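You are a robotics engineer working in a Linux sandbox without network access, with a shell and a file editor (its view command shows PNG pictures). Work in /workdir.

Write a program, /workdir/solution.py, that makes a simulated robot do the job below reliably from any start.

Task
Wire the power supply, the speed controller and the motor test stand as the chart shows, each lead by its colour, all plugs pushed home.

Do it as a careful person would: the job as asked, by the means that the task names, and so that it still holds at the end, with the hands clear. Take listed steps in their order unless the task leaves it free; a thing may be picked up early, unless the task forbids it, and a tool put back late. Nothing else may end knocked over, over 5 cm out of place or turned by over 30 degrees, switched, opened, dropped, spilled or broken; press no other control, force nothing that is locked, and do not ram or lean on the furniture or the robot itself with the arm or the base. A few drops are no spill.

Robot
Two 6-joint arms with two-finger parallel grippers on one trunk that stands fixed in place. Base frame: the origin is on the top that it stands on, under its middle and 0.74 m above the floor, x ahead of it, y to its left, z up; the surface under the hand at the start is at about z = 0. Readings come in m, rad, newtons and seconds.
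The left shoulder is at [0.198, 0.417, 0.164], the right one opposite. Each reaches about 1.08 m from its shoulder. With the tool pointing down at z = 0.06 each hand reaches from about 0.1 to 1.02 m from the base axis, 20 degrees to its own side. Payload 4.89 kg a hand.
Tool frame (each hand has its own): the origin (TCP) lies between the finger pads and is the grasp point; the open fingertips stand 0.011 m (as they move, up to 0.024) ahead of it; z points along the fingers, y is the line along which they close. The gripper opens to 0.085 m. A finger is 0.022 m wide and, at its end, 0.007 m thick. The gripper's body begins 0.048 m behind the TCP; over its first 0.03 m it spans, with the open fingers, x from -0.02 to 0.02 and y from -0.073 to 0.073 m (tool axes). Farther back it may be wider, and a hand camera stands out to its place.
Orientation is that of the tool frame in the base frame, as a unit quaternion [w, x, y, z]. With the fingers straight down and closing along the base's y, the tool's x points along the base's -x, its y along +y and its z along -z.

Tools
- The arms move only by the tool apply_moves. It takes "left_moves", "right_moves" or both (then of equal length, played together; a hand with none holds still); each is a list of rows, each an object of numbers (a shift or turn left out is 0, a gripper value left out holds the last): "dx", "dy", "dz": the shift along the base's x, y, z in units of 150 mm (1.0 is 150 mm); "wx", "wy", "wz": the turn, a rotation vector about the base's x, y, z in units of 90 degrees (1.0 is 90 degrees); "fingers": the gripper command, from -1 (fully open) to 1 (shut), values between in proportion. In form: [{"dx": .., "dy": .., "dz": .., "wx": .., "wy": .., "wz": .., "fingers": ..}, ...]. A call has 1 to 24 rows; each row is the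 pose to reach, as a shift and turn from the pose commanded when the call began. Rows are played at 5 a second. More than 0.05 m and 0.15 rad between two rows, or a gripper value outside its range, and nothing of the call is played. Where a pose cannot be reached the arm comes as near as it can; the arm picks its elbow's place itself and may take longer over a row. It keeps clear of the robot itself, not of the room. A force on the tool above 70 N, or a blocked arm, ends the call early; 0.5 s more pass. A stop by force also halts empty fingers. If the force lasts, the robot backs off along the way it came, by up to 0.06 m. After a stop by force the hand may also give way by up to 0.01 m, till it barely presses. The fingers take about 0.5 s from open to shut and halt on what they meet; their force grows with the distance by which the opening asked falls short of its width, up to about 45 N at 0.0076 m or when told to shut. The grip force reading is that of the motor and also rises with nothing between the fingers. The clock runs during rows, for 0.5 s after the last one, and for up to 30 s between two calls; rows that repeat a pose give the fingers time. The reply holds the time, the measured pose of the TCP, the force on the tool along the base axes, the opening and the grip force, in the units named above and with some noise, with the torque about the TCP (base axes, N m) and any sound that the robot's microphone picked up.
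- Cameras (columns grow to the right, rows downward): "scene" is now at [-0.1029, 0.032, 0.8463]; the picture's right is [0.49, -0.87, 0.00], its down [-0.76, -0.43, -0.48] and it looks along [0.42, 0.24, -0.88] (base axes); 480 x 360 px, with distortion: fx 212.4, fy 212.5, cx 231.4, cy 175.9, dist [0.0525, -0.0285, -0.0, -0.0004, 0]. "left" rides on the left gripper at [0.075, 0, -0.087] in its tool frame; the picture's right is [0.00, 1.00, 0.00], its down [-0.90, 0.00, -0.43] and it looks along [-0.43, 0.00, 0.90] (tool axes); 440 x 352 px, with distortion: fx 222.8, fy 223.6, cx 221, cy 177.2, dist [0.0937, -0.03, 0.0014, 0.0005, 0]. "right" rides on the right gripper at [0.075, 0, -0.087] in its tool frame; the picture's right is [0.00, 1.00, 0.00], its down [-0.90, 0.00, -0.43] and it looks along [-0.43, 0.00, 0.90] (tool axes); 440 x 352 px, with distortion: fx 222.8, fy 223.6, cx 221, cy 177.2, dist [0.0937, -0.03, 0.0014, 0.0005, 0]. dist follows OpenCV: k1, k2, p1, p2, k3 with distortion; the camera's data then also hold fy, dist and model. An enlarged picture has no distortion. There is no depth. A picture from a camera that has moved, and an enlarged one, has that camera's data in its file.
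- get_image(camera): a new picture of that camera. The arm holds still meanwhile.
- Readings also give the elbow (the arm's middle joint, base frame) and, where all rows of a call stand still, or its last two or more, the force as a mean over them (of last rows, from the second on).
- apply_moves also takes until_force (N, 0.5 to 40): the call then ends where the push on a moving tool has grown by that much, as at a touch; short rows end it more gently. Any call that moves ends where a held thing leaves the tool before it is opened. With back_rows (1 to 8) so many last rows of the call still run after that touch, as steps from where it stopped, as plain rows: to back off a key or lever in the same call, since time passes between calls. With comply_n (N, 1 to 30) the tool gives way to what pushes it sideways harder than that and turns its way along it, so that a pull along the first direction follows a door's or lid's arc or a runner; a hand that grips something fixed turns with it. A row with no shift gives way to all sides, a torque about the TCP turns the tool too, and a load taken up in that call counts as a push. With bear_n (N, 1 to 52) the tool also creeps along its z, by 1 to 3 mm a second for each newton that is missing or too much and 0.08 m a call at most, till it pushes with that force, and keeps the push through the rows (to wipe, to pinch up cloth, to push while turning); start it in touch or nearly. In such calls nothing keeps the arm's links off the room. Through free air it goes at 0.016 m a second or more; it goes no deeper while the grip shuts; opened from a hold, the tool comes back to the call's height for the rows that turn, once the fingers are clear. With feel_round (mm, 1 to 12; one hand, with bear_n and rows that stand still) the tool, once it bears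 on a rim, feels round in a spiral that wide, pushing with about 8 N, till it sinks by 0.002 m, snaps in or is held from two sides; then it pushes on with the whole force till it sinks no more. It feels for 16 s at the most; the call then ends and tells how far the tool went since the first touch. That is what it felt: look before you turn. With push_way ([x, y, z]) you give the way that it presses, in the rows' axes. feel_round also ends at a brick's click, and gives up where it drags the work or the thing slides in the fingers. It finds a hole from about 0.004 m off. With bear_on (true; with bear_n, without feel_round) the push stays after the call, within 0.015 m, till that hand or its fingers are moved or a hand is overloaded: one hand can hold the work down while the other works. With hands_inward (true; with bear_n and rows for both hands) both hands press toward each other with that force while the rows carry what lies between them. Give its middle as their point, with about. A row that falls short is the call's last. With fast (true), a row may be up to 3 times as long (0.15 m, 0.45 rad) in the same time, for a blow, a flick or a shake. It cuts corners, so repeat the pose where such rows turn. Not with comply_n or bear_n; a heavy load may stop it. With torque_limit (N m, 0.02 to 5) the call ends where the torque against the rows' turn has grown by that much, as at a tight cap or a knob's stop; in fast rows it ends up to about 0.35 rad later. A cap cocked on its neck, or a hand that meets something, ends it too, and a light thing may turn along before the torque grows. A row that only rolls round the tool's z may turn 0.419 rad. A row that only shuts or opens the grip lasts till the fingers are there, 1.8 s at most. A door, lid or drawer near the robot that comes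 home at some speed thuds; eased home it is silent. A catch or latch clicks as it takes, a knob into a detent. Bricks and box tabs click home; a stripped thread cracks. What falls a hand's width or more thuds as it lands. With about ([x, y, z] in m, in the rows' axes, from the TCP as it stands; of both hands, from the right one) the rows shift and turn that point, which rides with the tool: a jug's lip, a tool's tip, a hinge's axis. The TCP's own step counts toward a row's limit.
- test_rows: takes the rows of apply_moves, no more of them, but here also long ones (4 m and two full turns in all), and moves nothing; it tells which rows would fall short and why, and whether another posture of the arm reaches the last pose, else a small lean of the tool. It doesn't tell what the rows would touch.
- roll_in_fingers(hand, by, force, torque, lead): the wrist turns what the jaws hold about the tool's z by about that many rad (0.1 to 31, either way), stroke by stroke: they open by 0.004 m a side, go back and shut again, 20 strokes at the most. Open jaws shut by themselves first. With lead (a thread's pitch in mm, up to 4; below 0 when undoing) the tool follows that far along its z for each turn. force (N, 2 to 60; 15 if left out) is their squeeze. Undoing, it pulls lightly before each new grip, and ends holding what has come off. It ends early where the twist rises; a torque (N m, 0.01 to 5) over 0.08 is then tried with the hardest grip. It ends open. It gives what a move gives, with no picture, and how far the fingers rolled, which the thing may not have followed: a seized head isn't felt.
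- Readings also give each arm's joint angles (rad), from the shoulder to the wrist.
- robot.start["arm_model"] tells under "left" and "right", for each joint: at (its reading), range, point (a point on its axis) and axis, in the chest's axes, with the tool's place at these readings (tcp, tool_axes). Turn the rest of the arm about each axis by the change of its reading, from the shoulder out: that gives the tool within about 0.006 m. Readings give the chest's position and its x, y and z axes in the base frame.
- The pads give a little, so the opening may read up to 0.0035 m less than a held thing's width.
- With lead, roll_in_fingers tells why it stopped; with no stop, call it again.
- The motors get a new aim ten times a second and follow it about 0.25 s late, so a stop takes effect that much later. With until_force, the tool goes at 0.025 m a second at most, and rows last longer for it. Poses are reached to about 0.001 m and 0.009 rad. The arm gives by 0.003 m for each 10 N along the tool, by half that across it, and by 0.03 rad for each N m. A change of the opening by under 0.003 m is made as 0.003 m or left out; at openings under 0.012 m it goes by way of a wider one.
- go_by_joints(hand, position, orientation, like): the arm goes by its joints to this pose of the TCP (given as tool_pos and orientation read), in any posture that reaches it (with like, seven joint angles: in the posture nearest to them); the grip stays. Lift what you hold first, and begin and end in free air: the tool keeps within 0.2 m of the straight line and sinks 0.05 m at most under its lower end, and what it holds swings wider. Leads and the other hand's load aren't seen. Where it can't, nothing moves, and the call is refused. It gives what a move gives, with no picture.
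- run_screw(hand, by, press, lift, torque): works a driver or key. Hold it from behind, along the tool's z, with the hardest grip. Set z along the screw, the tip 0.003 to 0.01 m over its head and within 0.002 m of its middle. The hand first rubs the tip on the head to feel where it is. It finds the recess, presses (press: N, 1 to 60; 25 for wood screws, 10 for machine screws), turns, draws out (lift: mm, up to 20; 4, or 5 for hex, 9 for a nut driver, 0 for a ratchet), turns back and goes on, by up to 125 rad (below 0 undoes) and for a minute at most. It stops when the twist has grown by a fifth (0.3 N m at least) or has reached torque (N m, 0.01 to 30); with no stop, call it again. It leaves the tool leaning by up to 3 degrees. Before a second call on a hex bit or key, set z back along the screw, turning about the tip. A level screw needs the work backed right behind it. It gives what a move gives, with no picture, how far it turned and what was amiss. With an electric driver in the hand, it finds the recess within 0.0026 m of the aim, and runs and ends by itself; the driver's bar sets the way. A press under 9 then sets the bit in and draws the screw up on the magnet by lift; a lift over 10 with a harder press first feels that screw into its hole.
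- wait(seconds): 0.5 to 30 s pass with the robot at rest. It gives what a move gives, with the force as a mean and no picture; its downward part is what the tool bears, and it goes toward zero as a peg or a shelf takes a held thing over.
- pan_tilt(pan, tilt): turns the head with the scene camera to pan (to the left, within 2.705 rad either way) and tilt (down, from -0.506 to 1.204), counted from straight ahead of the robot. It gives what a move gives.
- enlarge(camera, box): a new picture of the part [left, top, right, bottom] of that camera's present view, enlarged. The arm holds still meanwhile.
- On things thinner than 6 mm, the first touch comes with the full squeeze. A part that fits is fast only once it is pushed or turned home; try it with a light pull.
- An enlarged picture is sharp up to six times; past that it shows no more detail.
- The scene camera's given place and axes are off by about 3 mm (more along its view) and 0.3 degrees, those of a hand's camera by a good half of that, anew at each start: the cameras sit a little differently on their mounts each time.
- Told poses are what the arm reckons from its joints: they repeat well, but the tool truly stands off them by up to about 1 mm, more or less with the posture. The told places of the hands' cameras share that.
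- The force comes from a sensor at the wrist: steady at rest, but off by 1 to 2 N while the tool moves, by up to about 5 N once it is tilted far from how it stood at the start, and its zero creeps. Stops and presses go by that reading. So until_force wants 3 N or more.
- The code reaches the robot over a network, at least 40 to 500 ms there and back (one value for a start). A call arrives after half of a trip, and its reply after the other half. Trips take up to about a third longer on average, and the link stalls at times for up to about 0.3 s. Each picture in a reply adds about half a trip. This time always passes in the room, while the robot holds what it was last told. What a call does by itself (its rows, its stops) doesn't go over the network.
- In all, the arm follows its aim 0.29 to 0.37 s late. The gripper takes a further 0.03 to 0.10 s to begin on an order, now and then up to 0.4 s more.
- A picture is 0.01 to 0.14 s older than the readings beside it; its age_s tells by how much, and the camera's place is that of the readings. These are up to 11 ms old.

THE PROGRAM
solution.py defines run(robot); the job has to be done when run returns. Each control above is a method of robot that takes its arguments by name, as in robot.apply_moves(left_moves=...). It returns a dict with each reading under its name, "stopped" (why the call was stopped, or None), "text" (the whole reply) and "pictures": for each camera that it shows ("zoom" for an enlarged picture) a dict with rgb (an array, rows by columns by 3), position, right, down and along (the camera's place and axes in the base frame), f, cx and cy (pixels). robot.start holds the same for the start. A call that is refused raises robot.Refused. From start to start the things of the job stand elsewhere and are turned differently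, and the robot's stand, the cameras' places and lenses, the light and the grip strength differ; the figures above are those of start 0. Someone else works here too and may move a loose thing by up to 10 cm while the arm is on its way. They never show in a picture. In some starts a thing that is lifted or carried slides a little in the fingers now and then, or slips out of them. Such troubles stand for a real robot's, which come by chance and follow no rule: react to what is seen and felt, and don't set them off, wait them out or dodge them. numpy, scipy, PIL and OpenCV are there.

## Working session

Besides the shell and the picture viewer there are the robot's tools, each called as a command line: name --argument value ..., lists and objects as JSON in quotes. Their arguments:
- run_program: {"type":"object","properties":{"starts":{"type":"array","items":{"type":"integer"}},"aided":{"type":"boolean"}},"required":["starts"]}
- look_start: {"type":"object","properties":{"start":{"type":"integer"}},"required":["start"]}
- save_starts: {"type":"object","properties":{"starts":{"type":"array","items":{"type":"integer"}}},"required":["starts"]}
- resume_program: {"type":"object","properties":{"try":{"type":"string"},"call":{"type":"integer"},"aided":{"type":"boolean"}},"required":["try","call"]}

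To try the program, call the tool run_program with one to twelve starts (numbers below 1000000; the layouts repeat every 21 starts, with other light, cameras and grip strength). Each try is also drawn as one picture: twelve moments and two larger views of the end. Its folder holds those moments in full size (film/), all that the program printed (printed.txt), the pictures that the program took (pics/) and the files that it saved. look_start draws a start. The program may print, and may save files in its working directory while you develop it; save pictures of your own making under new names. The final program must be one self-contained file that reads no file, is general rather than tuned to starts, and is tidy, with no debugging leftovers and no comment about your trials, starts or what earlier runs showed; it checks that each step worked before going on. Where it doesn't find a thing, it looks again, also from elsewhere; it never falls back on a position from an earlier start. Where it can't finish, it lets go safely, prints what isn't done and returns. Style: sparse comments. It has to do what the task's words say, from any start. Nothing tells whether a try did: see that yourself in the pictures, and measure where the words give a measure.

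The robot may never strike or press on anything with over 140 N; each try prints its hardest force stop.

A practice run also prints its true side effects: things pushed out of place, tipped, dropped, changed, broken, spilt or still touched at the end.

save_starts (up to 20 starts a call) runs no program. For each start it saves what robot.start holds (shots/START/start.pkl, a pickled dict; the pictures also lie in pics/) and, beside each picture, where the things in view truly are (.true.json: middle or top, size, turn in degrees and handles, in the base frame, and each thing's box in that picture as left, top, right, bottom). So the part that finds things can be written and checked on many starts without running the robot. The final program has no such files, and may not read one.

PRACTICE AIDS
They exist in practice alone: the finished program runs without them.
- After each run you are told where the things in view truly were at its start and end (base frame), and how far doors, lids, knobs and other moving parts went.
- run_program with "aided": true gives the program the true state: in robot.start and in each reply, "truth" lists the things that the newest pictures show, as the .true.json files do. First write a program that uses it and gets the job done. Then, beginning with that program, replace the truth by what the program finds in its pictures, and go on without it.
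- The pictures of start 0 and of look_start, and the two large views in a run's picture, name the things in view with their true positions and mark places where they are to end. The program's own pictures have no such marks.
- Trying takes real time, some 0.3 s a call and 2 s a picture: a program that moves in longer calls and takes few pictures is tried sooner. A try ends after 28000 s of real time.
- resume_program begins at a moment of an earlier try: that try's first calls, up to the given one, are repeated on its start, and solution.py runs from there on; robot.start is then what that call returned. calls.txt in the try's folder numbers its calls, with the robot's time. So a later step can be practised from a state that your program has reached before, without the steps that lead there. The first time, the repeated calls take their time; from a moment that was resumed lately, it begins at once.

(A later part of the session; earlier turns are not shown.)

```bash
cd /workdir/dev; cat parts/c_arm.py
```

```text
# ---------------------------------------------------------------- moving

OPEN = .085
CAMERA = np.array([.075, 0, -.087])
CAMERA_AXES = np.array([[0, 1, 0], [-.902, 0, -.432], [-.432, 0, .902]])
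FINGER_END, PAD_CORNER = np.array([0, 0, .0235]), np.array([-.011, 0, .0235])


class Setback(Exception):
    """A step didn't work; the job goes on from a new look."""


def tool_axes(poses):
    ahead, pitch = toward(poses[..., 3]), poses[..., 4, None]
    x, z = np.cos(pitch) * ahead + np.sin(pitch) * UP, np.sin(pitch) * ahead - np.cos(pitch) * UP
    return np.stack([x, np.cross(z, x), z], -1)


def pose_with(tool_point, at, bearing, pitch):
    """The pose that brings a point of the tool to a place."""
    pose = np.array([0, 0, 0, bearing, pitch], float)
    pose[:3] = at - tool_axes(pose) @ tool_point
    return pose


def shifted(pose, by):
    return pose + [*by, 0, 0]


def steps(poses, length=.02, turn=.1):
    """The straight path through the poses, cut into short steps."""
    path = []
    for a, b in zip(poses, poses[1:]):
        count = int(np.ceil(max(np.linalg.norm((b - a)[:3]) / length, np.linalg.norm((b - a)[3:]) / turn, 1e-6)))
        path.extend(np.linspace(a, b, count + 1)[1:])


def hand_balls(opening):
    """Balls (x, y, z, radius) in the tool frame that enclose the hand and its camera."""
    half = opening / 2
    outline = np.array([(.011, half + .007, .0235), (.011, half + .013, -.005),
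                        (.0175, half + .0315, -.0265), (.02, .061 + .15 * opening, -.063)])
    edge = np.concatenate([np.linspace(a, b, 5, endpoint=False) for a, b in zip(outline, outline[1:])] + [outline[-1:]])
    fingers = np.concatenate([edge * [sx, sy, 1] for sx, sy in product((-1, -.4, .3, 1), (-1, 0, 1))
                              if sy or abs(sx) == 1])
    body = [(0, y, -.08, .025) for y in (-.04, .04)] + [(0, 0, z, .043) for z in np.arange(-.095, -.31, -.035)]
    return np.concatenate([np.pad(fingers, ((0, 0), (0, 1))), body, [(.083, 0, -.103, .03), (.05, 0, -.125, .025)]])


def box_gap(points, low, high):
    beyond = np.maximum(low - points, points - high)
    return np.linalg.norm(np.maximum(beyond, 0), axis=-1) + np.minimum(beyond.max(-1), 0)


class Room:
    """What the left arm can reach, and what stands in its way."""

    def __init__(self, base):
        self.base = base
        self.row = self.chart = None
        self.boxes, self.cord_ends = [], []
        self.fixtures = [((.74, -2, -1), (2, 2, 2)), ((-.3, -.08, 0), (.09, .08, 1)),
                         ((-.1, -.55, 0), (.17, -.2, 1.1)), ((-.1, -.5, .66), (.36, -.21, 1.1))]

    def posture(self, poses):
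        """Heading of the arm, roll of the wrist, whether the joints allow it, and balls for the links."""
        axes = tool_axes(poses)
        x, z = axes[..., 0], axes[..., 2]
        wrist = poses[:, :3] - .242 * z - self.base
        radius = np.hypot(wrist[:, 0], wrist[:, 1])
        heading = np.arctan2(wrist[:, 1], wrist[:, 0]) + np.arcsin(np.minimum(.134 / radius, 1))
        ahead, side = toward(heading), toward(heading - np.pi / 2)
        lean = np.arctan2(-(z * ahead).sum(1), -z[:, 2])[:, None]
        link = np.cos(lean) * ahead - np.sin(lean) * UP
        end = wrist - .134 * side - .1 * link
        span = np.linalg.norm(end, axis=1)
        lift = (np.arctan2(end[:, 2], (end * ahead).sum(1))
                + np.arccos(np.clip((.425 ** 2 - .392 ** 2 + span ** 2) / (.85 * span), -1, 1)))[:, None]
        elbow = .425 * (np.cos(lift) * ahead + np.sin(lift) * UP)
        roll = np.arctan2((x * np.cross(z, link)).sum(1), -(x * link).sum(1))
        possible = (radius > .2) & (span > .16) & (span < .8) & (np.abs(roll) < 3.03)
        lower = [elbow + k * (end - elbow) for k in (.2, .4, .6, .8)]
        lower += [end + k * side for k in (-.02, .04, .1, .16)] + [wrist - .05 * link, wrist + .03 * link]
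        upper = [k * elbow + .138 * side for k in (0, .15, .3, .5)] + [0 * side, 0 * side - .1 * UP]
        return heading, roll, possible, np.stack(lower, 1) + self.base, np.stack(upper, 1) + self.base

    def unwound(self, pose):
        """The same pose, its bearing counted the way the wrist has to turn to get there."""
        heading = self.posture(pose[None])[0][0]
        return np.r_[pose[:3], heading + (pose[3] - heading) % (2 * np.pi), pose[4]]

    def clearance(self, path, opening):
        """The smallest gap along a path; negative where it can't be followed."""
        _, roll, possible, lower, upper = self.posture(path)
        if not possible.all() or np.abs(np.diff(roll)).max(initial=0) > 1:
            return -1.
        balls = hand_balls(opening)
        hand = path[:, None, :3] + balls[:, :3] @ tool_axes(path).transpose(0, 2, 1)
        points = np.concatenate([hand, lower], 1)
        radii = np.r_[balls[:, 3], np.full(lower.shape[1], .05)]
        gaps = [box_gap(points, *box) for box in self.fixtures]
        gaps.append(np.where(radii > 0, points[..., 2], 1))
        if self.row is not None:
            local = within(self.row, points)
            gaps += [box_gap(local, *box) for box in self.boxes]
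            gaps += [np.where(radii > 0, np.linalg.norm(points - spot, axis=-1) - .01, 1) for spot in self.cord_ends]
        if self.chart is not None:
            local = within(self.chart, points)
            face = local[..., 2] * np.sin(CHART_LEAN) - local[..., 0] * np.cos(CHART_LEAN)
            gaps.append(np.maximum(face, box_gap(local, (0, -CHART_WIDTH / 2, -1), (.2, CHART_WIDTH / 2, .266))) - .004)
        few = (balls[:, 3] > 0) | (np.arange(len(balls)) % 7 == 0)
        own = np.linalg.norm(hand[:, few, None] - upper[:, None], axis=-1) - balls[few, 3, None] - .085
        return min((np.min(gaps, 0) - radii).min(), own.min())

    def routes(self, start, goal, height):
        """Ways from start to goal by the lane in front of the units, the plainest first."""
        lane = self.row[0] if self.row is not None else .225
        for reach, unwind, rise, upright, out in product((1, .42), (0, 1), (0, .06, .14), (0, .5, 1), (.14, .2, .1)):
            up, down = (np.array([np.clip(p[0], lane + out, lane + out + .06), max(p[1], self.base[1] - reach),
                                  max(p[2], height + rise), p[3], p[4] * (1 - upright)]) for p in (start, goal))
            yield [up, np.r_[(up + down)[:3] / 2, np.pi, 0], down, goal] if unwind else [up, down, goal]

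    def first_clear(self, start, ways, opening, allowed=None):
        """The first of these lists of poses that the arm can follow from start."""
        for way in ways:
            poses = [self.unwound(p) for p in (start, *way)]
            ends = [self.clearance(p[None], opening) for p in (poses[0], poses[-1])]
            path = steps(poses)
            if ends[1] > 0 and (allowed is None or allowed(path)):
                if self.clearance(path, opening) > min(.015, min(ends) / 2, min(ends)) - .002:
                    return poses[1:]
        return None


class Hand:
    """The left hand."""

    def __init__(self, robot, room):
        self.robot, self.room = robot, room
        self.reply = robot.start
        self.opening = OPEN
        self.heard = {'snap': 0, 'pop': 0}
        self.whole = robot.start['pictures']['left']
        self.camera = self.axes.T @ np.subtract(self.whole['position'], self.reply['left_tool_pos'])
        self.backdrops = []

    def call(self, name, **arguments):
        self.reply = {**self.reply, **getattr(self.robot, name)(**arguments)}
        for sound in self.heard:
            self.heard[sound] += sound in self.reply['text'].partition('heard')[2]
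        return self.reply

    @property
    def axes(self):
        w, x, y, z = self.reply['left_orientation']
        return Rotation.from_quat([x, y, z, w]).as_matrix()

    @property
    def pose(self):
        a = self.axes
        return self.room.unwound(np.array([*self.reply['left_tool_pos'], np.arctan2(a[0, 1], -a[1, 1]),
                                           np.arctan2(a[2, 0], -a[2, 2])]))

    @property
    def width(self):
        return self.reply['left_gripper_width']

    @property
    def force(self):
        return np.array(self.reply['left_wrist_force'])

    def where(self, tool_point):
        return self.reply['left_tool_pos'] + self.axes @ tool_point

    def play(self, shifts, turns=(0, 0, 0), openings=None, **options):
        table = np.empty((len(shifts), 7))
        table[:, :3], table[:, 3:6] = np.divide(shifts, .15), np.divide(turns, np.pi / 2)
        table[:, 6] = 1 - 2 * (self.opening if openings is None else openings) / OPEN
        rows = [dict(zip(('dx', 'dy', 'dz', 'wx', 'wy', 'wz', 'fingers'), row)) for row in table.tolist()]
        self.call('apply_moves', left_moves=rows, **options)
        self.opening = self.opening if openings is None else openings[-1]

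    def follow(self, poses, step=.04, opening=None, rest=1, **options):
        """Goes through the poses; False if the arm was stopped or fell short."""
        if opening is not None:
            self.opening = opening
        path = steps([self.pose, *map(self.room.unwound, poses)], step, min(.135, step * 5))
        for part in np.array_split(path, len(path) // (24 - rest) + 1):
            part = np.concatenate([part, np.repeat(part[-1:], rest, 0)])
            turns = Rotation.from_matrix(tool_axes(part) @ self.axes.T).as_rotvec()
            self.play(part[:, :3] - self.reply['left_tool_pos'], turns, **options)
            if self.reply['stopped'] or np.linalg.norm(self.pose[:3] - part[-1, :3]) > .022:
                return False
        return True

    def go(self, poses, **options):
        if not self.follow(poses, **options):
            raise Setback('the arm was held up: %s' % (self.reply['stopped'] or 'it fell short'))

    def go_any(self, ways, allowed=None, **options):
        poses = self.room.first_clear(self.pose, ways, max(self.opening, self.width, options.get('opening', 0)), allowed)
        if poses is None:
            raise Setback('no clear way for the arm')
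        self.go(poses, **options)

    def travel(self, goal, height=.2, **options):
        self.go_any(chain([[goal]], self.room.routes(self.pose, goal, height)), **options)

    def open(self, opening):
        self.opening = opening
        self.play(np.zeros((2, 3)))

    def close(self, thickness):
        """Shuts the fingers, slowly over the last millimetres."""
        self.play(np.zeros((5, 3)), openings=np.maximum(thickness + np.array([.004, .0005, -.0025, -.007, -1]), 0))

    @property
    def holds(self):
        return self.opening == 0 and self.width > .002

    def press(self, force, rows, **options):
        self.play(np.zeros((rows, 3)), bear_n=float(force), push_way=[0, 0, -1], **options)

    def seen(self, picture):
        return View({**picture, 'position': self.where(self.camera)}, self.width)

    def view(self):
        self.whole = self.call('get_image', camera='left')['pictures']['left']
        self.backdrops.append(self.whole['rgb'])
        return self.seen(self.whole)

    def calibrate(self):
        """Finds the camera's true place on the hand from the open fingers in the pictures so far."""
        self.view()
        blend = self.seen({**self.whole, 'rgb': np.mean(self.backdrops, 0)})
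        self.camera = self.camera + find_mount(blend, self.pose[:3], self.axes)

    def zoom(self, point, factor):
        """An enlarged view round a point."""
        local = CAMERA_AXES @ self.axes.T @ (point - self.where(self.camera))
        size = np.array(self.whole['rgb'].shape[1::-1])
        half = size / factor / 2
        middle = local[:2] / local[2] * self.whole['f'] + [self.whole['cx'], self.whole['cy']]
        middle = np.clip(middle, half, size - half)
        box = [int(round(v)) for v in (*(middle - half), *(middle + half))]
        return self.seen(self.call('enlarge', camera='left', box=box)['pictures']['zoom'])
```

```bash
cd /workdir/dev; sed -n 1,345p parts/d_job.py
```

```text
# ---------------------------------------------------------------- the job

TAKE, SET = rad(45), rad(-45)
NARROW, PINCH = .024, .018
GRIPPED = .0095, .014
GRIP_AT = .0205
PIN_WAY = np.array([1, 0, 1]) / np.sqrt(2)
PIN_TIP = PAD_CORNER + .0055 * np.array([1, 0, -1]) / np.sqrt(2) + (GRIP_AT + PIN) * PIN_WAY
PIN_AXES = np.array([PIN_WAY, [0, 1, 0], np.array([1, 0, -1]) / np.sqrt(2)])
CORD_END = PIN_TIP - (PIN + BARREL + RELIEF) * PIN_WAY
LANES = np.arange(.09, .175, .01)
SKEWS = sorted(np.linspace(-.7, .7, 15), key=abs)
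DANGLE, HANG, TRAIL = .36, .045, .235
MISSES = 20
NOTHING = np.zeros((0, 3))

Grasp = namedtuple('Grasp', 'cost plug pose opening')
Landing = namedtuple('Landing', 'cost socket poses plug')


def over(grasp):
    return shifted(grasp, .11 * UP - .03 * toward(grasp[3]))


class Job:
    def __init__(self, robot):
        self.robot = robot
        shoulder = np.add(robot.start['chest position'], robot.start['arm_model']['left']['point'][0])
        self.room = Room(shoulder)
        self.hand = Hand(robot, self.room)
        self.wiring = {}
        self.sockets = None
        self.seated = {}
        self.doubted, self.rechecked = set(), set()
        self.plugs, self.cords = {}, {}
        self.colour = None
        self.misses = dict.fromkeys(INKS, 0)
        self.shunned = NOTHING

    # ---- finding things

    def raise_arms(self):
        """Lifts both hands and parks the right one high over its own shoulder."""
        def rows(side, goal, count):
            shift = (goal - np.array(self.hand.reply[side + '_tool_pos'])) / .15
            return [dict(zip(('dx', 'dy', 'dz'), map(float, shift * k / count))) for k in range(1, count + 1)]

        tops = {side: np.r_[self.hand.reply[side + '_tool_pos'][:2], .42] for side in ('left', 'right')}
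        self.hand.call('apply_moves', **{side + '_moves': rows(side, top, 6) for side, top in tops.items()})
        self.hand.call('apply_moves', right_moves=rows('right', np.array([.3, -.29, .69]), 18))

    def look_from(self, eye, pitch, height=.2):
        self.hand.travel(pose_with(CAMERA, eye, np.pi, rad(pitch)), height, opening=OPEN, rest=2)

    def find_units(self):
        for y in (.3, .1, .5, .2):
            self.look_from((.36, y, .52), 20, .4)
            row = find_row(self.hand.view(), y)
            if row is not None:
                self.room.row = row
                self.sockets = place(row, SOCKET_AT)
                self.update_room()
                return
        raise Setback('the controller and the motor stand are not to be seen')

    def study_chart(self):
        y = .27
        for other in (.1, .45, .2, .35, 0, .55):
            self.look_from((.29, y, .47), -25, .4)
            chart = find_chart(self.hand.view())
            if chart is not None and abs(chart[1] - y) < .09:
                wiring = read_chart(self.hand.zoom(place(chart, on_chart([(0, .17)]))[0], 1.2), chart)
                if wiring:
                    self.room.chart, self.wiring = chart, wiring
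                    return
            y = other if chart is None or abs(chart[1] - y) < .02 else chart[1]
        raise Setback('the chart cannot be read')

    def find_sockets(self):
        rough = place(self.room.row, SOCKET_AT)
        for unit in map(list, UNITS):
            middle = rough[unit].mean(0)
            for x, y, z in ((.04, 0, .27), (.08, .05, .25), (.08, -.05, .3), (.13, 0, .25)):
                self.look_from(middle + [x, y, z], 12)
                rings = find_rings(self.hand.zoom(middle, 1.9), rough[unit])
                if rings is not None:
                    self.sockets[unit] = rings
                    break
            else:
                raise Setback('the socket %s is not to be seen' % SOCKETS[unit[0]])
        slope, _ = np.polyfit(self.sockets[:, 1], self.sockets[:, 0], 1)
        middle = (self.sockets - place((0, 0, -slope), SOCKET_AT)).mean(0)
        self.room.row = np.array([middle[0], middle[1], -slope])
        self.update_room()

    def solids(self):
        """Boxes round the units and the seated plugs, in the row's frame."""
        boxes = [(np.array(low), np.array(high)) for _, low, high in HOUSINGS]
        tops = within(self.room.row, self.sockets)
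        return boxes + [(tops[k] - [RADIUS, RADIUS, 0], tops[k] + [RADIUS, RADIUS, .04]) for k in self.seated]

    def update_room(self):
        beyond = [((-1, .49, 0), (1, 2, .08)), ((-1, -2, 0), (1, -.64, .08))]
        self.room.boxes = self.solids() + beyond
        self.room.cord_ends = [self.sockets[k] + .052 * UP for k in self.seated]

    def bench(self, view, low, high, cell):
        for lo, hi in self.solids():
            view.hide(place(self.room.row, grid(*zip(lo - .002, hi + .002)).reshape(-1, 3)))
        edge = CHART_WIDTH / 2 + .004
        view.hide(place(self.room.chart, on_chart(grid([-edge, edge], [-.004, CHART_LENGTH + .01]).reshape(-1, 2))))
        return Bench(view, low, high, cell)

    def open_colours(self):
        return [colour for colour, ends in self.wiring.items() if not self.seated.keys() >= set(ends)]

    def anchor(self, colour):
        """The socket that holds one end of this lead, if any."""
        return next((k for k in self.wiring[colour] if k in self.seated), None)

    def by_shoulder(self, colour):
        """Whether the slack of this lead, once wired, could lean on the arm's foot behind the units."""
        ends = list(self.wiring[colour])
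        return ends[0] in UNITS[0] and abs(self.sockets[ends, 1].mean() - self.room.base[1]) < .135

    def survey(self, stations=(-.32, 0, .32), out=.115):
        """Looks along the bench for the leads."""
        plugs, cords = {c: [] for c in self.open_colours()}, {c: [] for c in INKS}
        eyes = place(self.room.row, np.array([(out, y, .4) for y in stations]))
        if abs(eyes[0, 1] - self.hand.pose[1]) > abs(eyes[-1, 1] - self.hand.pose[1]):
            eyes = eyes[::-1]
        for eye in eyes:
            self.look_from(eye, 5)
            view = self.hand.zoom(eye * [1, 1, 0] + [.015, 0, 0], 1.6)
            bench = self.bench(view, eye - [.2, .24, 0], eye + [.24, .24, 0], .001)
            for colour in plugs:
                plugs[colour] += [p._replace(score=p.score - abs(p.front[1] - eye[1])) for p in bench.plugs(colour)]
            for colour in cords:
                cords[colour].append(bench.cord(colour))
        self.plugs = {colour: distinct(found) for colour, found in plugs.items()}
        self.cords = {colour: np.concatenate(found) for colour, found in cords.items()}

    # ---- planning

    def other_leads(self, colour):
        return np.concatenate([points for c, points in self.cords.items() if c != colour])

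    def gap_for(self, pose, opening):
        """The room that the hand has when it comes down to grip something."""
        return min(self.room.clearance(steps([over(pose), shifted(pose, .04 * UP), pose]), opening),
                   self.room.clearance(over(pose)[None], OPEN) - .007)

    def upright(self, spot, bearing, opening):
        """The pose that grips at a spot straight from above, if there is room."""
        poses = np.array([self.room.unwound(pose_with(FINGER_END, spot, bearing + d, 0)) for d in (0, np.pi)])
        poses = poses[np.argsort(np.abs(self.room.posture(poses)[1]))]
        return next((pose for pose in poses if self.gap_for(pose, opening) > .003), None)

    def grasp(self, plug, others=NOTHING):
        """The best way to take a lying plug: aslant, ready for a socket, or else upright, to lay it better."""
        spot = (plug.front - GRIP_AT * toward(plug.bearing)) * [1, 1, 0] + .0005 * UP
        near = np.abs(within((*spot[:2], plug.bearing), others))
        crowd = .5 * min(1, ((near[:, 0] < .014) & (near[:, 1] < .013)).sum() / 8)
        crowd += .2 * min(1, ((near[:, 0] < .03) & (near[:, 1] < .021)).sum() / 20)
        found = []
        for skew in SKEWS:
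            if found and crowd + abs(skew) > min(g.cost for g in found):
                break
            opening = NARROW + .02 * skew ** 2
            pose = self.room.unwound(pose_with(PAD_CORNER, spot, plug.bearing + skew, TAKE))
            gap = self.gap_for(pose, opening)
            if gap > .003:
                found.append(Grasp(crowd + abs(skew) + .3 * ramp(gap, .012, .003), plug, pose, opening))
        if not found:
            pose = self.upright(middle_of(plug) * [1, 1, 0] + .002 * UP, plug.bearing, NARROW)
            return None if pose is None else Grasp(crowd + .9, plug, pose, NARROW)
        return min(found, key=lambda g: g.cost)

    def seat_pose(self, socket, bearing, height):
        return self.room.unwound(pose_with(PIN_TIP, self.sockets[socket] + height * UP, bearing, SET))

    def before(self, socket, bearing):
        return shifted(self.seat_pose(socket, bearing, .035), .03 * toward(bearing))

    def approaches(self, socket):
        """Bearings from which the hand can seat a plug in this socket, best first."""
        found = []
        for turn in rad([0, 10, -10, 20, -20, 30, -30, 40, -40]):
            bearing = self.room.row[2] + turn
            seat = self.seat_pose(socket, bearing, -PIN)
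            path = steps([self.before(socket, bearing), shifted(seat, .03 * UP), shifted(seat, .012 * UP)])
            away = steps([shifted(seat, .004 * UP), shifted(seat, .03 * toward(bearing) + .008 * UP)])
            turned = [[0, 0, 0, d, 0] for d in (-.04, .04)]
            gap = min(self.room.clearance(np.concatenate([path + d, away[::-1] + d]), NARROW) for d in turned)
            if gap > .004:
                found.append(bearing)
        return found

    def lying(self, colour, lane, y, bearing):
        """A plug laid in the lane, and how awkward it would be to take it from about there."""
        plug = Plug(colour, place(self.room.row, np.array([lane, y, RADIUS])), self.room.row[2] + bearing, 0)
        off = within((*middle_of(plug)[:2], plug.bearing), self.other_leads(colour))
        cost = 1 - np.exp(-np.exp(-(off[:, 0] / .04) ** 2 - (off[:, 1] / .025) ** 2).sum() / 100)
        cost += .5 * ramp(within(self.room.chart, plug.front)[0], -.07, -.02)
        return plug, cost + .5 * (np.linalg.norm(self.shunned - plug.front, axis=1) < .03).sum()

    def handy(self, plug):
        """Whether a plug could be taken aslant even if it came to lie a little differently."""
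        strays = (plug._replace(front=plug.front + [.015 * a, 0, 0], bearing=plug.bearing + b)
                  for a, b in product((-1, 1), np.sign(plug.bearing) * np.array([-.5, .1])))
        return all(grasp and grasp.pose[4] for grasp in map(self.grasp, strays))

    def berths(self, near):
        """Handy places in the lane for the free plug of the present lead, best first."""
        anchor = self.anchor(self.colour)
        y = within(self.room.row, near if anchor is None else self.sockets[anchor])[1]
        options = []
        for lane, side, out in product(LANES[::2], (-1, 1), (.04, .08, .12, .2, -.04) if anchor is None else (.15, .18, .21)):
            plug, cost = self.lying(self.colour, lane, y + side * out, side * np.pi / 2)
            if -.53 < y + side * out < .4 and (anchor is None or np.hypot(lane, out) < .235):
                options.append((cost + 4 * np.linalg.norm(plug.front - near), plug))
        return filter(self.handy, (plug for _, plug in sorted(options, key=lambda o: o[0])))

    def landings(self, colour):
        """Ways to lay a hanging lead's free plug in the lane while the held one goes to a socket, best first."""
        ys = within(self.room.row, self.sockets)[:, 1]
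        approaches = {k: self.approaches(k) for k in self.wiring[colour]}
        options = []
        for (first, second), side, lane in product((self.wiring[colour], self.wiring[colour][::-1]), (-1, 1), LANES):
            out = side * np.sqrt(TRAIL ** 2 - lane ** 2)
            plug, cost = self.lying(colour, lane, ys[first] + out, np.arctan2(out, lane + .03))
            grasp = self.grasp(plug) if approaches[second] and -.53 < ys[first] + out < .4 else None
            taken = self.room.unwound(pose_with(PAD_CORNER, plug.front, side * np.pi / 2, TAKE))
            # Brought round from the far side, the cord takes a twist that keeps its slack from falling back.
            cost += 2 * (self.by_shoulder(colour) and side * (ys[second] - ys[first]) > 0)
            for bearing in approaches[first][:4] if grasp else ():
                # With the free plug right behind the hand, the cord would lie across the socket.
                extra = .6 * ramp(side * (plug.bearing - bearing), .65, .2) + .5 * abs(bearing - self.room.row[2])
                roll = min(abs(self.seat_pose(second, b, 0)[3] - taken[3]) for b in approaches[second])
                extra += grasp.cost ** 2 + 1.2 * (roll > 2.5) + 4 * abs(lane - .13)
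                options.append((cost + extra, first, bearing, lane, side, plug))
        for cost, first, bearing, lane, side, plug in sorted(options, key=lambda o: o[0]):
            for pitch in rad([-45, -30, -15, 0]):
                poses = self.trail(first, bearing, lane, side, pitch)
                if self.room.clearance(steps(poses), .012) > .005:
                    yield Landing(cost, first, poses, plug)
                    break

    def trail(self, socket, bearing, lane, side, pitch):
        """Poses that let the free plug touch down, draw it along the lane and end over the socket.

        The cord stays nearly taut, which keeps it off the socket.
        """
        hover = self.seat_pose(socket, bearing, .014)
        y = within(self.room.row, self.sockets[socket])[1]
        poses = []
        for along, z in ((.28, DANGLE), (.26, .27), (.03, .24), (-.02, .17)):
            hanging = place(self.room.row, np.array([lane - .01, y + along * side, z]))
            turned = np.array([pose_with(CORD_END, hanging + HANG * toward(b), b, pitch)
                               for b in np.linspace(hover[3], np.pi, 30)])
            heading, roll = self.room.posture(turned)[:2]
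            poses.append(turned[np.argmax((np.abs(roll) < 2.9) & (np.abs(turned[:, 3] - heading - np.pi) < np.pi))])
        return poses + [shifted(hover, .03 * toward(bearing) + .03 * UP), shifted(hover, .008 * UP), hover]

    def plan_landing(self, colour, start):
        """The best landing that the arm can get to from start, its poses led in by the way there."""
        for landing in islice(self.landings(colour), 12):
            way = self.room.first_clear(start, self.room.routes(start, landing.poses[0], DANGLE), .012)
            if way is not None:
                return way, landing
        raise Setback('no room to lay the %s lead' % colour)

    def tether(self, anchor):
        """Tells whether a path keeps the held plug within the cord's length of a seated one."""
        def reach(path):
            ends = path[:, :3] + tool_axes(path) @ CORD_END
            return np.linalg.norm(ends - self.sockets[anchor] - (BARREL + RELIEF) * UP, axis=1).max()

        limit = max(CORD - .018, reach(self.hand.pose[None]) + .003)
        return lambda path: reach(path) < limit

    def arches(self, anchor, socket):
        """Ways for a lead's second plug that lift the slack over the units and drop it behind them."""
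        start, fixed, goal = self.hand.pose, self.sockets[anchor], self.sockets[socket]
        span = np.linalg.norm((goal - fixed)[:2])
        bearings = sorted(self.approaches(socket), key=lambda b: abs(self.seat_pose(socket, b, 0)[3] - start[3]) > 2.5)
        backs = (.02, 0) if self.by_shoulder(self.colour) else (.08, .06, .04, .02, 0)
        for unwind, bearing, back, rise in product((0, 1), bearings, backs, (.14, .19, .24)):
            hover = self.seat_pose(socket, bearing, .03)
            slack = np.sqrt(max((CORD - .035) ** 2 - span ** 2 - back ** 2, 0))
            top = fixed[2] + np.clip(slack - .016, .06, .16) - goal[2]
            high = shifted(self.seat_pose(socket, bearing, top), (0 if slack > .07 else .1) * (fixed - goal) * [1, 1, 0])
            lifted = np.array([start[0], .85 * start[1] + .15 * fixed[1], rise,
                               start[3] + .3 * np.clip(high[3] - start[3], -1, 1), start[4] / 3])
            upright = np.array([self.room.row[0] + .15, (lifted + high)[1] / 2, rise, np.pi, 0])
            behind = -back * toward(self.room.row[2])
            way = [lifted] + [upright] * unwind + [shifted(high, .05 * toward(bearing)), shifted(high, behind)]
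            yield way + [shifted(hover, behind + .02 * UP)] * (back > 0) + [hover, self.seat_pose(socket, bearing, .014)]

    def choose(self):
        """The lead to go on with, and the best way to take it; leads that span others' sockets come last."""
        def span(colour):
            return abs(np.diff(SOCKET_AT[list(self.wiring[colour]), 1])[0])

        colours = self.open_colours()
        options = []
        for colour in colours:
            a, b = self.wiring[colour]
            covered = sum(span(c) < span(colour) - .02 and any(a < k < b for k in self.wiring[c]) for c in colours)
            grasps = filter(None, (self.grasp(plug, self.other_leads(colour)) for plug in self.plugs[colour]))
            best = min(grasps, key=lambda g: g.cost, default=None)
            cost = (min(best.cost, 1) if best else 1.1) + 1.2 * covered + .2 * (a not in UNITS[0])
            options.append((cost + .3 * self.misses[colour] - 3 * (self.anchor(colour) is not None), colour, best))
        return min(options, key=lambda o: o[0])[1:]

    def pinches(self, cord, others, middle):
        """Poses that pinch a cord where it runs free, best first: near its ends, and upright rather than aslant."""
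        spots = []
        for spot in cord[np.unique(np.round(cord / .008), axis=0, return_index=True)[1]]:
            near = cord[np.linalg.norm(cord - spot, axis=1) < .02]
            if len(near) > 25:
                spread, ways = np.linalg.eigh(np.cov(near[:, :2].T))
                frame = np.r_[near.mean(0)[:2], np.arctan2(ways[1, 1], ways[0, 1])]
                if spread[0] < .0022 ** 2 and spread[1] > .009 ** 2:
                    off = np.abs(within(frame, others))
                    cost = min(1, ((off[:, 0] < .017) & (off[:, 1] < .016)).sum() / 8)
                    cost += .3 * min(1, ((off[:, 0] < .03) & (off[:, 1] < .03)).sum() / 20)
                    cost += (np.linalg.norm(self.shunned - spot, axis=1) < .03).sum()
                    spots.append((cost + 4 * abs(np.linalg.norm(frame[:2] - middle[:2]) - .13), frame))
        spots = [(np.array([x, y, .0005]), bearing) for _, (x, y, bearing) in sorted(spots, key=lambda s: s[0])]
        yield from (pose for pose in (self.upright(*spot, PINCH) for spot in spots) if pose is not None)
        for lean, (spot, bearing), side, turn in product((.35, .55), spots, (-1, 1), (0, np.pi)):
            pose = self.room.unwound(pose_with(PAD_CORNER, spot, bearing + turn + side * (lean + .15), lean))
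            if self.gap_for(pose, PINCH) > .003:
                yield pose

    # ---- handling

    def look_close(self, point):
        return self.bench(self.hand.zoom(point, 2.4), point - .085, point + .085, .0005)

    def close_on(self, pose, opening, least, most):
        """Grips something on the bench; lets go again unless it is as thick as it should be."""
        hand = self.hand
        hand.go([shifted(pose, .035 * UP)], opening=opening, step=.03, rest=0)
```

```bash
cd /workdir/dev; sed -n 346,680p parts/d_job.py; cat hook.py; cat build.py; cat patch.py; cat pic.py; cat mkx.py
```

```text
        hand.go([shifted(pose, .008 * UP), pose], step=.01)
        hand.close((least + most) / 2)
        if hand.reply['stopped'] or not least < hand.width < most:
            hand.open(opening)
            raise Setback('the fingers do not hold the %s lead alone' % self.colour)

    def take(self, plug):
        """Takes a lying plug aslant, after laying it better if need be."""
        grasp, looks = self.grasp(plug), 0
        for _ in range(7):
            if grasp is None:
                break
            self.hand.travel(over(grasp.pose), opening=OPEN, rest=2)
            planned, looks = grasp, looks + 1
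            if looks < 4:
                bench = self.look_close(middle_of(grasp.plug))
                plug = min(bench.plugs(self.colour), key=lambda p: np.linalg.norm(p.front - grasp.plug.front), default=None)
                if plug is None:
                    raise Setback('the %s plug is not where it should be' % self.colour)
                grasp = self.grasp(plug, np.concatenate([bench.cord(c) for c in INKS if c != self.colour]))
                log('      close', plug.front, np.degrees(plug.bearing).round(), round(plug.score, 2), 'off', (plug.front - planned.plug.front)[:2], grasp and (round(float(grasp.cost), 2), np.degrees(grasp.pose[3:]).round()))
            if grasp and np.linalg.norm((grasp.pose - planned.pose) * [1, 1, 1, .06, 1]) < .05:
                self.close_on(grasp.pose, grasp.opening, *GRIPPED)
                if grasp.pose[4]:
                    return
                grasp, looks = self.grasp(self.lay(plug)), 0
        raise Setback('no room to take the %s plug' % self.colour)

    def lay(self, plug):
        """Moves a plug that is held upright to a handy place, and lets it go there."""
        hand = self.hand
        for berth in self.berths(plug.front):
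            # The cord turns the plug part of the way back.
            turn = wrap(berth.bearing - plug.bearing)
            goal = np.r_[middle_of(berth)[:2], hand.pose[2] + .001, hand.pose[3] + turn + np.clip(turn / 2, -.4, .4), 0]
            way = [hand.pose, shifted(hand.pose, .025 * UP), shifted(goal, .025 * UP), goal]
            if self.room.clearance(steps(way), NARROW) > 0:
                log('LAY', berth.front, np.degrees(berth.bearing))
                hand.go(way[1:], step=.015)
                hand.open(NARROW)
                hand.go([shifted(goal, .05 * UP)], rest=0)
                return berth
        hand.open(NARROW)
        raise Setback('no room to lay the %s plug' % self.colour)

    def check_hold(self):
        if not GRIPPED[0] < self.hand.width < GRIPPED[1]:
            raise Setback('the %s plug has slipped' % self.colour)

    def sight(self, socket, bearing):
        """With the pin over a socket: its tip in the tool frame, the pitch that stands it upright, and the socket."""
        hand = self.hand
        self.check_hold()
        view = hand.zoom(hand.where(PIN_TIP), 4)
        tip, frame, fit = find_held(view, hand.where(PIN_TIP), PIN_AXES @ hand.axes.T)
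        ring, clear = find_ring(view, self.sockets[socket], toward(bearing + np.pi / 2))
        log('      held', (frame * [1e3, 1e3, 57, 57]).round(1), round(fit, 2), 'ring', ((ring - self.sockets[socket]) * 1e3).round(1), round(clear, 2))
        if fit < .62:
            raise Setback('the %s plug sits badly in the fingers' % self.colour)
        pitch = SET + np.clip(frame[2] - np.clip(frame[2], -.035, .035), -.15, .35)
        return hand.axes.T @ (tip - hand.pose[:3]), pitch, ring if clear > .5 else self.sockets[socket]

    def enter(self, socket, bearing):
        """Gets the pin into the socket's mouth; gives the tip, the socket and the force reading in free air."""
        hand, depth = self.hand, 0
        for attempt in range(5):
            if attempt:
                hand.go([shifted(hand.pose, .008 * UP), self.seat_pose(socket, bearing, .014)], step=.01, rest=2)
            tip, pitch, ring = self.sight(socket, bearing)
            line = (tip - hand.camera) / np.linalg.norm(tip - hand.camera)
            tip = tip + depth * line
            hand.go([pose_with(tip, ring + .003 * UP, bearing, pitch)], step=.006, rest=2)
            zero = hand.force[2]
            for _ in range(3):
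                hand.press(zero + 8, 5)
                sunk = (ring - hand.where(tip))[2]
                log('      tip', ((hand.where(tip) - ring) * 1e3).round(1), 'depth %.1f' % (depth * 1e3))
                if sunk > .0035 or hand.force[2] - zero > 4:
                    break
            if sunk < .0035:
                # On the rim, the height of the touch tells how far along the line of sight the tip really is.
                depth += np.clip(sunk / (hand.axes @ line)[2], -.005, .005)
                if attempt:
                    hand.press(zero + 12, 3, feel_round=5)
            if (ring - hand.where(tip))[2] > .0035:
                return tip, ring, zero
        raise Setback('the %s plug does not find %s' % (self.colour, SOCKETS[socket]))

    def push(self, forces, floor):
        """Presses down ever harder until the plug has snapped and sinks no more; False if the hand gets too low."""
        hand = self.hand
        for force in forces:
            height, snapped = hand.pose[2], hand.heard['snap']
            hand.press(force, 5)
            if hand.pose[2] < floor or not hand.holds:
                return False
            if snapped and hand.pose[2] > height - .0005:
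                return True
        return False

    def shove(self, socket, zero):
        """Pushes a plug home by its shoulder, for when the barrel slides in the fingers."""
        hand, bearing = self.hand, self.seated[socket][3]
        shoulder = self.seated[socket][:3] + tool_axes(self.seated[socket]) @ PIN_TIP + (PIN + BARREL) * UP
        hand.open(PINCH)
        hand.go([shifted(hand.pose, .015 * UP)], step=.008)
        for pitch in rad([-20, -30, -40]):
            home = self.room.unwound(pose_with(FINGER_END, shoulder - .0045 * np.tan(pitch) * UP, bearing, pitch))
            if self.room.clearance(steps([hand.pose, shifted(home, .014 * UP), home]), PINCH) > 0:
                break
        for proud in (.004, .009, .014):
            hand.go([shifted(home, proud * UP)], step=.012, opening=PINCH, rest=2)
            hand.close(.008)
            if hand.width < .0095:
                break
            hand.open(PINCH)
        self.push(zero + np.array([28, 34, 40, 46]), home[2] - .004)
        log('      shoved', round((hand.pose[2] - home[2]) * 1e3, 1), hand.holds and hand.heard['snap'] > 0)
        return hand.holds and hand.heard['snap'] > 0

    def seat(self, socket):
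        hand, bearing = self.hand, self.hand.pose[3]
        hand.heard['snap'] = 0
        tip, ring, zero = self.enter(socket, bearing)
        mouth = ring + np.clip(hand.where(tip) - ring, -.001, .001) * [1, 1, 0]
        self.seated[socket] = pose_with(PIN_TIP, mouth - PIN * UP, bearing, SET)
        self.doubted.add(socket)
        floor = pose_with(tip, ring - PIN * UP, *hand.pose[3:])[2] - .0015
        home = self.push(zero + np.array([20, 25, 30, 35, 40]), floor)
        log('      tip', ((hand.where(tip) - ring) * 1e3).round(1), home)
        if home or self.shove(socket, zero):
            self.doubted.remove(socket)
        self.update_room()
        self.leave()
        if socket in self.doubted:
            self.unplug(socket)
            raise Setback('the %s plug does not go home in %s' % (self.colour, SOCKETS[socket]))

    def leave(self):
        """Draws the fingers off a seated plug along their length, which slips them out of loops of cord."""
        hand = self.hand
        hand.open(NARROW)
        start, back = hand.pose, -hand.axes[:, 2]
        for way in (back, UP, UP - .5 * toward(start[3]), UP + [0, .5, 0], UP - [0, .5, 0]):
            goal = shifted(start, .09 * way)
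            if self.room.clearance(goal[None], NARROW) > 0:
                if hand.follow([goal], step=.02, until_force=8.):
                    return
                log('HOOKED', way)
                hand.follow([shifted(start, .005 * way)], step=.015)
        raise Setback('the fingers are caught in a cord')

    def unplug(self, socket):
        """Pulls a plug out and keeps it over its socket; tells whether it had been latched."""
        hand, pose = self.hand, self.seated[socket]
        hand.travel(shifted(pose, .05 * (toward(pose[3]) + UP)), opening=NARROW)
        hand.go([shifted(pose, .03 * toward(pose[3]) + .008 * UP), pose], step=.012, rest=2)
        hand.close(2 * RADIUS)
        pops, zero, gripped = hand.heard['pop'], hand.force[2], hand.width > GRIPPED[0]
        hand.follow([shifted(pose, .03 * UP)], step=.004, rest=2)
        latched, hand.heard['pop'] = hand.heard['pop'] > pops, pops
        if gripped and not latched and (hand.width < GRIPPED[0] or hand.force[2] < zero - 6):
            self.shove(socket, zero)
            self.doubted.discard(socket)
            self.leave()
            raise Setback('the plug in %s does not come out' % SOCKETS[socket])
        del self.seated[socket]
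        self.doubted.discard(socket)
        self.update_room()
        return latched

    def replug(self):
        """Tries the likeliest of the doubted plugs by pulling it, and seats it again."""
        socket = min(self.doubted, key=lambda k: (k not in self.wiring[self.colour],
                                                  abs(self.sockets[k, 1] - self.hand.pose[1])))
        self.colour = next(colour for colour, ends in self.wiring.items() if socket in ends)
        if not self.unplug(socket):
            self.doubted.clear()
        self.seat(socket)

    def first_end(self):
        """Seats the held plug of a loose lead; tells where the other one should then lie."""
        hand = self.hand
        lifted = shifted(hand.pose, .035 * UP)
        way, landing = self.plan_landing(self.colour, lifted)
        log('LANDING', round(landing.cost, 2), SOCKETS[landing.socket], landing.plug.front, np.degrees(landing.plug.bearing), np.degrees(landing.poses[0][4]))
        hand.go([shifted(hand.pose, .012 * UP), lifted, *way], step=.03, rest=3)
        self.check_hold()
        self.shunned = np.vstack([self.shunned, landing.plug.front])
        hand.go(landing.poses[1:], step=.027, rest=2)
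        self.seat(landing.socket)
        save()
        return landing.plug

    def second_end(self, plug):
        anchor = self.anchor(self.colour)
        socket = sum(self.wiring[self.colour]) - anchor
        self.take(plug)
        self.hand.go([shifted(self.hand.pose, .03 * UP)], step=.015, rest=0)
        save('2')
        self.hand.go_any(self.arches(anchor, socket), self.tether(anchor), step=.025, rest=2)
        self.seat(socket)
        self.shunned = NOTHING
        save('3')

    def draw_out(self):
        """Lifts a lead whose plugs can't be taken by its cord, and lays it out straight where there is room."""
        hand, colour = self.hand, self.colour
        cord = self.cords[colour]
        middle = np.median(cord, 0) if len(cord) else UP
        pose = next(self.pinches(cord, self.other_leads(colour), middle), None)
        if pose is None:
            raise Setback('the %s lead is not within reach' % colour)
        spot = np.r_[pose[:2], RADIUS]
        hand.travel(over(pose), opening=OPEN, rest=2)
        bench = self.look_close(spot)
        cord = bench.cord(colour)
        pose = next(self.pinches(cord[np.linalg.norm(cord - spot, axis=1) < .05],
                                 np.concatenate([bench.cord(c) for c in INKS if c != colour]), middle), None)
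        self.shunned = np.vstack([self.shunned, spot])
        if pose is None:
            raise Setback('the %s cord is not where it should be' % colour)
        places = [(*self.lying(colour, lane, y, side * np.pi / 2), lane, y, side)
                  for lane, y, side in product(LANES[2::2], np.arange(-.33, .34, .06), (-1, 1)) if side * y > -.1]
        for plug, _, lane, y, side in sorted(places, key=lambda p: p[1] + .3 * np.linalg.norm(p[0].front - spot)):
            poses = [np.r_[place(self.room.row, np.array([lane, y + side * along, z])), np.pi, 0]
                     for along, z in ((.08, DANGLE + .02), (.06, .29), (-.17, .2), (-.29, .06), (-.3, .035))]
            if self.room.clearance(steps(poses), PINCH) > .008 and self.handy(plug):
                break
        else:
            raise Setback('no room to lay the %s lead' % colour)
        log('DRAW', pose, 'to', plug.front, side)
        self.close_on(pose, PINCH, .002, .008)
        hand.go([shifted(pose, .035 * UP)], step=.015, rest=0)
        hand.go_any(self.room.routes(hand.pose, poses[0], DANGLE), step=.03, rest=3)
        hand.go(poses[1:], step=.025)
        hand.open(NARROW)
        hand.go([shifted(hand.pose, .1 * UP)], rest=0)

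    def wire_next(self):
        self.survey()
        self.colour, grasp = self.choose()
        report(self, self.colour, grasp)
        anchor = self.anchor(self.colour)
        afresh = grasp is None or self.misses[self.colour] % 4 == 3
        if anchor is None and afresh:
            self.draw_out()
        elif anchor is None:
            self.take(grasp.plug)
            self.second_end(self.first_end())
        elif afresh:
            self.unplug(anchor)
            self.check_hold()
            self.second_end(self.first_end())
        else:
            self.second_end(grasp.plug)

    def let_go(self):
        """Sets down what the hand still holds, in the lane nearby, and rises clear."""
        hand = self.hand
        hand.follow([shifted(hand.pose, .03 * UP)], step=.008, opening=0 if hand.holds else NARROW)
        if not hand.holds:
            return
        anchor = self.anchor(self.colour)
        grasps = filter(None, map(self.grasp, islice(self.berths(hand.pose[:3] * [1, 1, 0]), 5)))
        plain = (np.r_[self.room.row[0] + lane, hand.pose[1], .045, bearing, 0]
                 for bearing, lane in product((hand.pose[3], np.pi), LANES[::2]))
        ways = (way + [shifted(goal, .012 * UP)] for goal in chain((g.pose for g in grasps if g.pose[4]), plain)
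                for way in chain([[over(goal)]], self.room.routes(hand.pose, over(goal), .15)))
        poses = self.room.first_clear(hand.pose, ways, hand.width, None if anchor is None else self.tether(anchor))
        if poses is not None:
            hand.follow(poses, step=.025)
        hand.open(NARROW)
        hand.follow([shifted(hand.pose, .08 * UP)], rest=0)

    def prepare(self):
        self.raise_arms()
        self.find_units()
        self.study_chart()
        self.hand.calibrate()
        self.find_sockets()

    def empty_sockets(self):
        """Looks over the units for sockets without a plug."""
        empty = set()
        for unit in UNITS:
            middle = self.sockets[list(unit)].mean(0)
            self.look_from(middle + [.12, 0, .27], 32, .3)
            view = self.hand.zoom(middle + .015 * UP, 1.9)
            empty |= {k for k in unit if not plug_stands(view, self.sockets[k])}
        return empty

    def work(self):
        """Wires lead after lead; a step that fails is tried again in another way."""
        while sum(self.misses.values()) < MISSES:
            try:
                save()
                if self.hand.heard['pop']:
                    self.hand.heard['pop'] = 0
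                    self.doubted |= self.seated.keys()
                if self.doubted:
                    log('DOUBT', self.doubted)
                    self.replug()
                elif self.open_colours():
                    self.wire_next()
                else:
                    self.doubted = self.empty_sockets() - self.rechecked
                    self.rechecked |= self.doubted
                    if not self.doubted:
                        return
            except (Setback, self.robot.Refused) as trouble:
                print('Trying again:', trouble)
                log('SETBACK', trouble)
                self.misses[self.colour or self.open_colours()[0]] += 1
                self.let_go()

    def withdraw(self):
        pose = self.hand.pose
        self.hand.follow([shifted(pose, max(0, .33 - pose[2]) * UP)])


def run(robot):
    job = Job(robot)
    for stage in (job.prepare, job.work, job.withdraw):
        try:
            if job.wiring or stage != job.work:
                stage()
        except (Setback, robot.Refused) as trouble:
            print('Stopped:', trouble)
    for colour in job.open_colours() if job.wiring else INKS:
        print('Not done: the %s lead is not plugged in at both ends.' % colour)
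    for socket in job.doubted:
        print('Not done: the plug in %s may not be home.' % SOCKETS[socket])

# ======== dev hooks
import time, sys, pickle, traceback
np.set_printoptions(precision=4, suppress=True, linewidth=200)
LOG = open('log.txt', 'w')
def log(*a):
    print(*a, file=LOG, flush=True)
def brief(r):
    h = JOB.hand; p = h.pose
    extra = [l for l in r['text'].split('\n') if not l.startswith(('left_', 'right_', 'chest', 'clock', 'head', 'left joints', 'right joints', 'truth'))]
    return 't%.1f p%s %.0f/%.0f j6 %.2f F%s T%s w%.4f g%.0f %s %s' % (r['clock'], p[:3], np.degrees(p[3]), np.degrees(p[4]), r['left_joint angles'][6], np.round(r['left_wrist_force'], 1), np.round(r['left_wrist_torque'], 2), r['left_gripper_width'], r['left_grasp_force'], r['stopped'] or '', ' '.join(extra)[:200])
NC = [0]
_call = Hand.call
def call(self, name, **kw):
    t = time.time(); r = _call(self, name, **kw); NC[0] += 1
    f = sys._getframe(1); names = []
    while f and len(names) < 2:
        if isinstance(f.f_locals.get('self'), Job) or f.f_code.co_name == 'run': names.append(f.f_code.co_name)
        f = f.f_back
    log('%3d %s %s %.0fs' % (NC[0], '<'.join(names), name if name != 'apply_moves' else 'mv%d' % len(kw.get('left_moves', [])), time.time() - t), brief(r) if name not in ('get_image', 'enlarge') else '')
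    return r
Hand.call = call
_init = Job.__init__
def init(self, robot):
    global JOB
    st = robot.start
    if 'arm_model' not in st: st['arm_model'] = {'left': {'point': [[.06, .42, 0]]}}
    if 'left' not in (st.get('pictures') or {}): st['pictures'] = {'left': dict(rgb=np.zeros((352, 440, 3)), f=222.8, cx=221., cy=177., position=st['left_tool_pos'])}
    _init(self, robot); JOB = self
Job.__init__ = init
def scene(P=None, k=2.):
    pic = JOB.robot.start['pictures'].get('scene')
    if pic is None: pic = JOB.robot.get_image(camera='scene')['pictures']['scene']; NC[0] += 1
    if P is None: P = JOB.hand.pose[:3] * [1, 1, .5]
    q = np.array([pic[a] for a in ('right', 'down', 'along')]) @ (np.array(P) - pic['position'])
    u = np.clip(pic['f'] * q[0] / q[2] + pic['cx'], 240 / k, 480 - 240 / k); v = np.clip(pic['f'] * q[1] / q[2] + pic['cy'], 180 / k, 360 - 180 / k)
    JOB.robot.enlarge(camera='scene', box=[int(u - 240 / k), int(v - 180 / k), int(u + 240 / k), int(v + 180 / k)]); NC[0] += 1
    log('%3d scene' % NC[0])
def save(tag=''):
    j = JOB
    log('STATE%s' % tag, NC[0], repr(dict(row=j.room.row.round(5).tolist(), chart=j.room.chart.round(4).tolist(), wiring={c: tuple(map(int, e)) for c, e in j.wiring.items()}, sockets=j.sockets.round(5).tolist(), seated={int(k): p.round(5).tolist() for k, p in j.seated.items()}, camera=j.hand.camera.round(5).tolist(), colour=j.colour, opening=float(j.hand.opening))))
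def restore(j, d):
    j.room.row = np.array(d['row']); j.room.chart = np.array(d['chart']); j.wiring = d['wiring']; j.sockets = np.array(d['sockets']); j.seated = {k: np.array(p[:5]) for k, p in d['seated'].items()}; j.hand.camera = np.array(d['camera']); j.colour = d['colour']; j.hand.opening = d['opening']; j.update_room()
def watch(eye=(.5, -.22, .42), at=(.28, .4, .05)):
    r = JOB.hand.reply; q = r['right_orientation']; R0 = Rotation.from_quat([*q[1:], q[0]]).as_matrix(); d = np.subtract(at, eye)
    pose = pose_with(CAMERA, np.array(eye), np.arctan2(d[1], d[0]), np.arctan2(np.hypot(*d[:2]), -d[2]) + rad(12))
    turn = Rotation.from_matrix(tool_axes(pose) @ R0.T).as_rotvec() / (np.pi / 2); sh = (pose[:3] - r['right_tool_pos']) / .15
    JOB.hand.call('apply_moves', right_moves=[dict(zip(('dx', 'dy', 'dz', 'wx', 'wy', 'wz'), map(float, np.r_[sh, turn] * k / 20))) for k in range(1, 21)])
def side(P=None, k=2.5):
    r = JOB.hand.reply; q = r['right_orientation']; R0 = Rotation.from_quat([*q[1:], q[0]]).as_matrix()
    if P is None: P = JOB.hand.pose[:3] * [1, 1, .6]
    l = CAMERA_AXES @ (R0.T @ (np.array(P) - r['right_tool_pos']) - CAMERA)
    u = np.clip(222.8 * l[0] / l[2] + 221, 220 / k, 440 - 220 / k); v = np.clip(222.8 * l[1] / l[2] + 177, 176 / k, 352 - 176 / k)
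    r = JOB.robot.enlarge(camera='right', box=[int(u - 220 / k), int(v - 176 / k), int(u + 220 / k), int(v + 176 / k)]); NC[0] += 1
    log('%3d side' % NC[0]); return r
def report(j, colour, grasp):
    for c, P in j.plugs.items():
        for p in P: log('     ', c, p.front[:2], round(np.degrees(p.bearing)), round(p.score, 2), [round(float(g.cost), 2) for g in [j.grasp(p, j.other_leads(c))] if g])
    log('CHOSE', colour, grasp and (round(float(grasp.cost), 2), grasp.plug.front[:2], round(np.degrees(grasp.pose[3] - grasp.plug.bearing) % 360)))
def truth(cam='left'):
    r = JOB.robot.get_image(camera=cam); NC[0] += 1; T = r.get('truth') or []
    if isinstance(T, dict): T = T.get('things', T.get(cam, []))
    log('%3d truth' % NC[0], [(t.get('centre'), t.get('yaw'), t.get('tilt')) for t in T if JOB.colour + ' banana' in str(t)])
def feasible(pose):
    h = JOB.hand; path = steps([h.pose, pose], .1, .5)
    turns = Rotation.from_matrix(tool_axes(path) @ h.axes.T).as_rotvec() / (np.pi / 2); sh = (path[:, :3] - h.pose[:3]) / .15
    NC[0] += 1
    return JOB.robot.test_rows(left_moves=[dict(zip(('dx', 'dy', 'dz', 'wx', 'wy', 'wz'), map(float, [*a, *b]))) for a, b in zip(sh, turns)])['text']
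def leads(j):
    j.look_from(j.sockets[1:3].mean(0) + [.1, 0, .33], 25, .3)
    r = j.hand.call('get_image', camera='left'); T = r.get('truth') or []
    if isinstance(T, dict): T = T.get('things', T.get('left', []))
    for t in T:
        if 'lead' in str(t.get('name')) or 'plug' in str(t.get('name')): log('LEAD', t['name'], t['centre'], t.get('corners') if 'lead' in t['name'] else '')
_withdraw = Job.withdraw
def withdraw(self):
    _withdraw(self)
    if self.sockets is not None and self.robot.start.get('truth'):
        leads(self)
Job.withdraw = withdraw
import sys,glob,pickle
src=''.join(open(f).read() for f in sorted(glob.glob('/workdir/dev/parts/*.py')))
for f in sys.argv[1:]:src+=open('/workdir/dev/'+f).read()
compile(src,'s','exec');open('/workdir/solution.py','w').write(src.rstrip()+'\n');print(len(src.split('\n')),'lines')
def sub(name, *pairs):
    f='/workdir/dev/'+name; s=open(f).read()
    for a,b in zip(pairs[::2],pairs[1::2]):
        assert s.count(a)==1,(s.count(a),a)
        s=s.replace(a,b)
    open(f,'w').write(s)
def method(name, meth, text):
    import re
    f='/workdir/dev/'+name; s=open(f).read()
    m=re.search(r'^( *)def %s\(.*?(?=^\1def |^\1@|^\1# ----|^class |^def |^# -----|\Z)'%meth,s,re.S|re.M); assert m,meth
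    old=m.group(0); tail=old[len(old.rstrip('\n')):]
    s=s.replace(old,(text.strip('\n')+tail) if text.strip() else '')
    open(f,'w').write(s)
import glob,re,sys
from mont import mont
def pic(run,call):
    calls=[l.split() for l in open(f'/workdir/runs/{run}/calls.txt') if re.match(r'\d',l)]
    en=[int(c[0]) for c in calls if c[-1]=='enlarge']
    z=sorted(glob.glob(f'/workdir/runs/{run}/pics/*_zoom.png'),key=lambda f:int(f.split('/')[-1].split('_')[0]))
    return z[en.index(call)] if call>0 else z[call]
if __name__=='__main__':
    fs=[]
    for a in sys.argv[3:]:
        if '_' in a: run=a
        else: fs.append(pic(run,int(a)))
    mont(fs,int(sys.argv[1]),'/workdir/dev/m1.png',float(sys.argv[2]))
import sys,re
# usage: mkx.py run n xfile  -> builds with STATE = n-th state of that run
L=[l for l in open('/workdir/runs/%s/log.txt'%sys.argv[1]) if l.startswith('STATE')][int(sys.argv[2])]
open('/workdir/dev/_state.py','w').write('STATE = '+L[L.index('{'):]+'\n');print(L[:12])
import subprocess;subprocess.run(['python3','build.py','hook.py','_state.py',*sys.argv[3:]])
```

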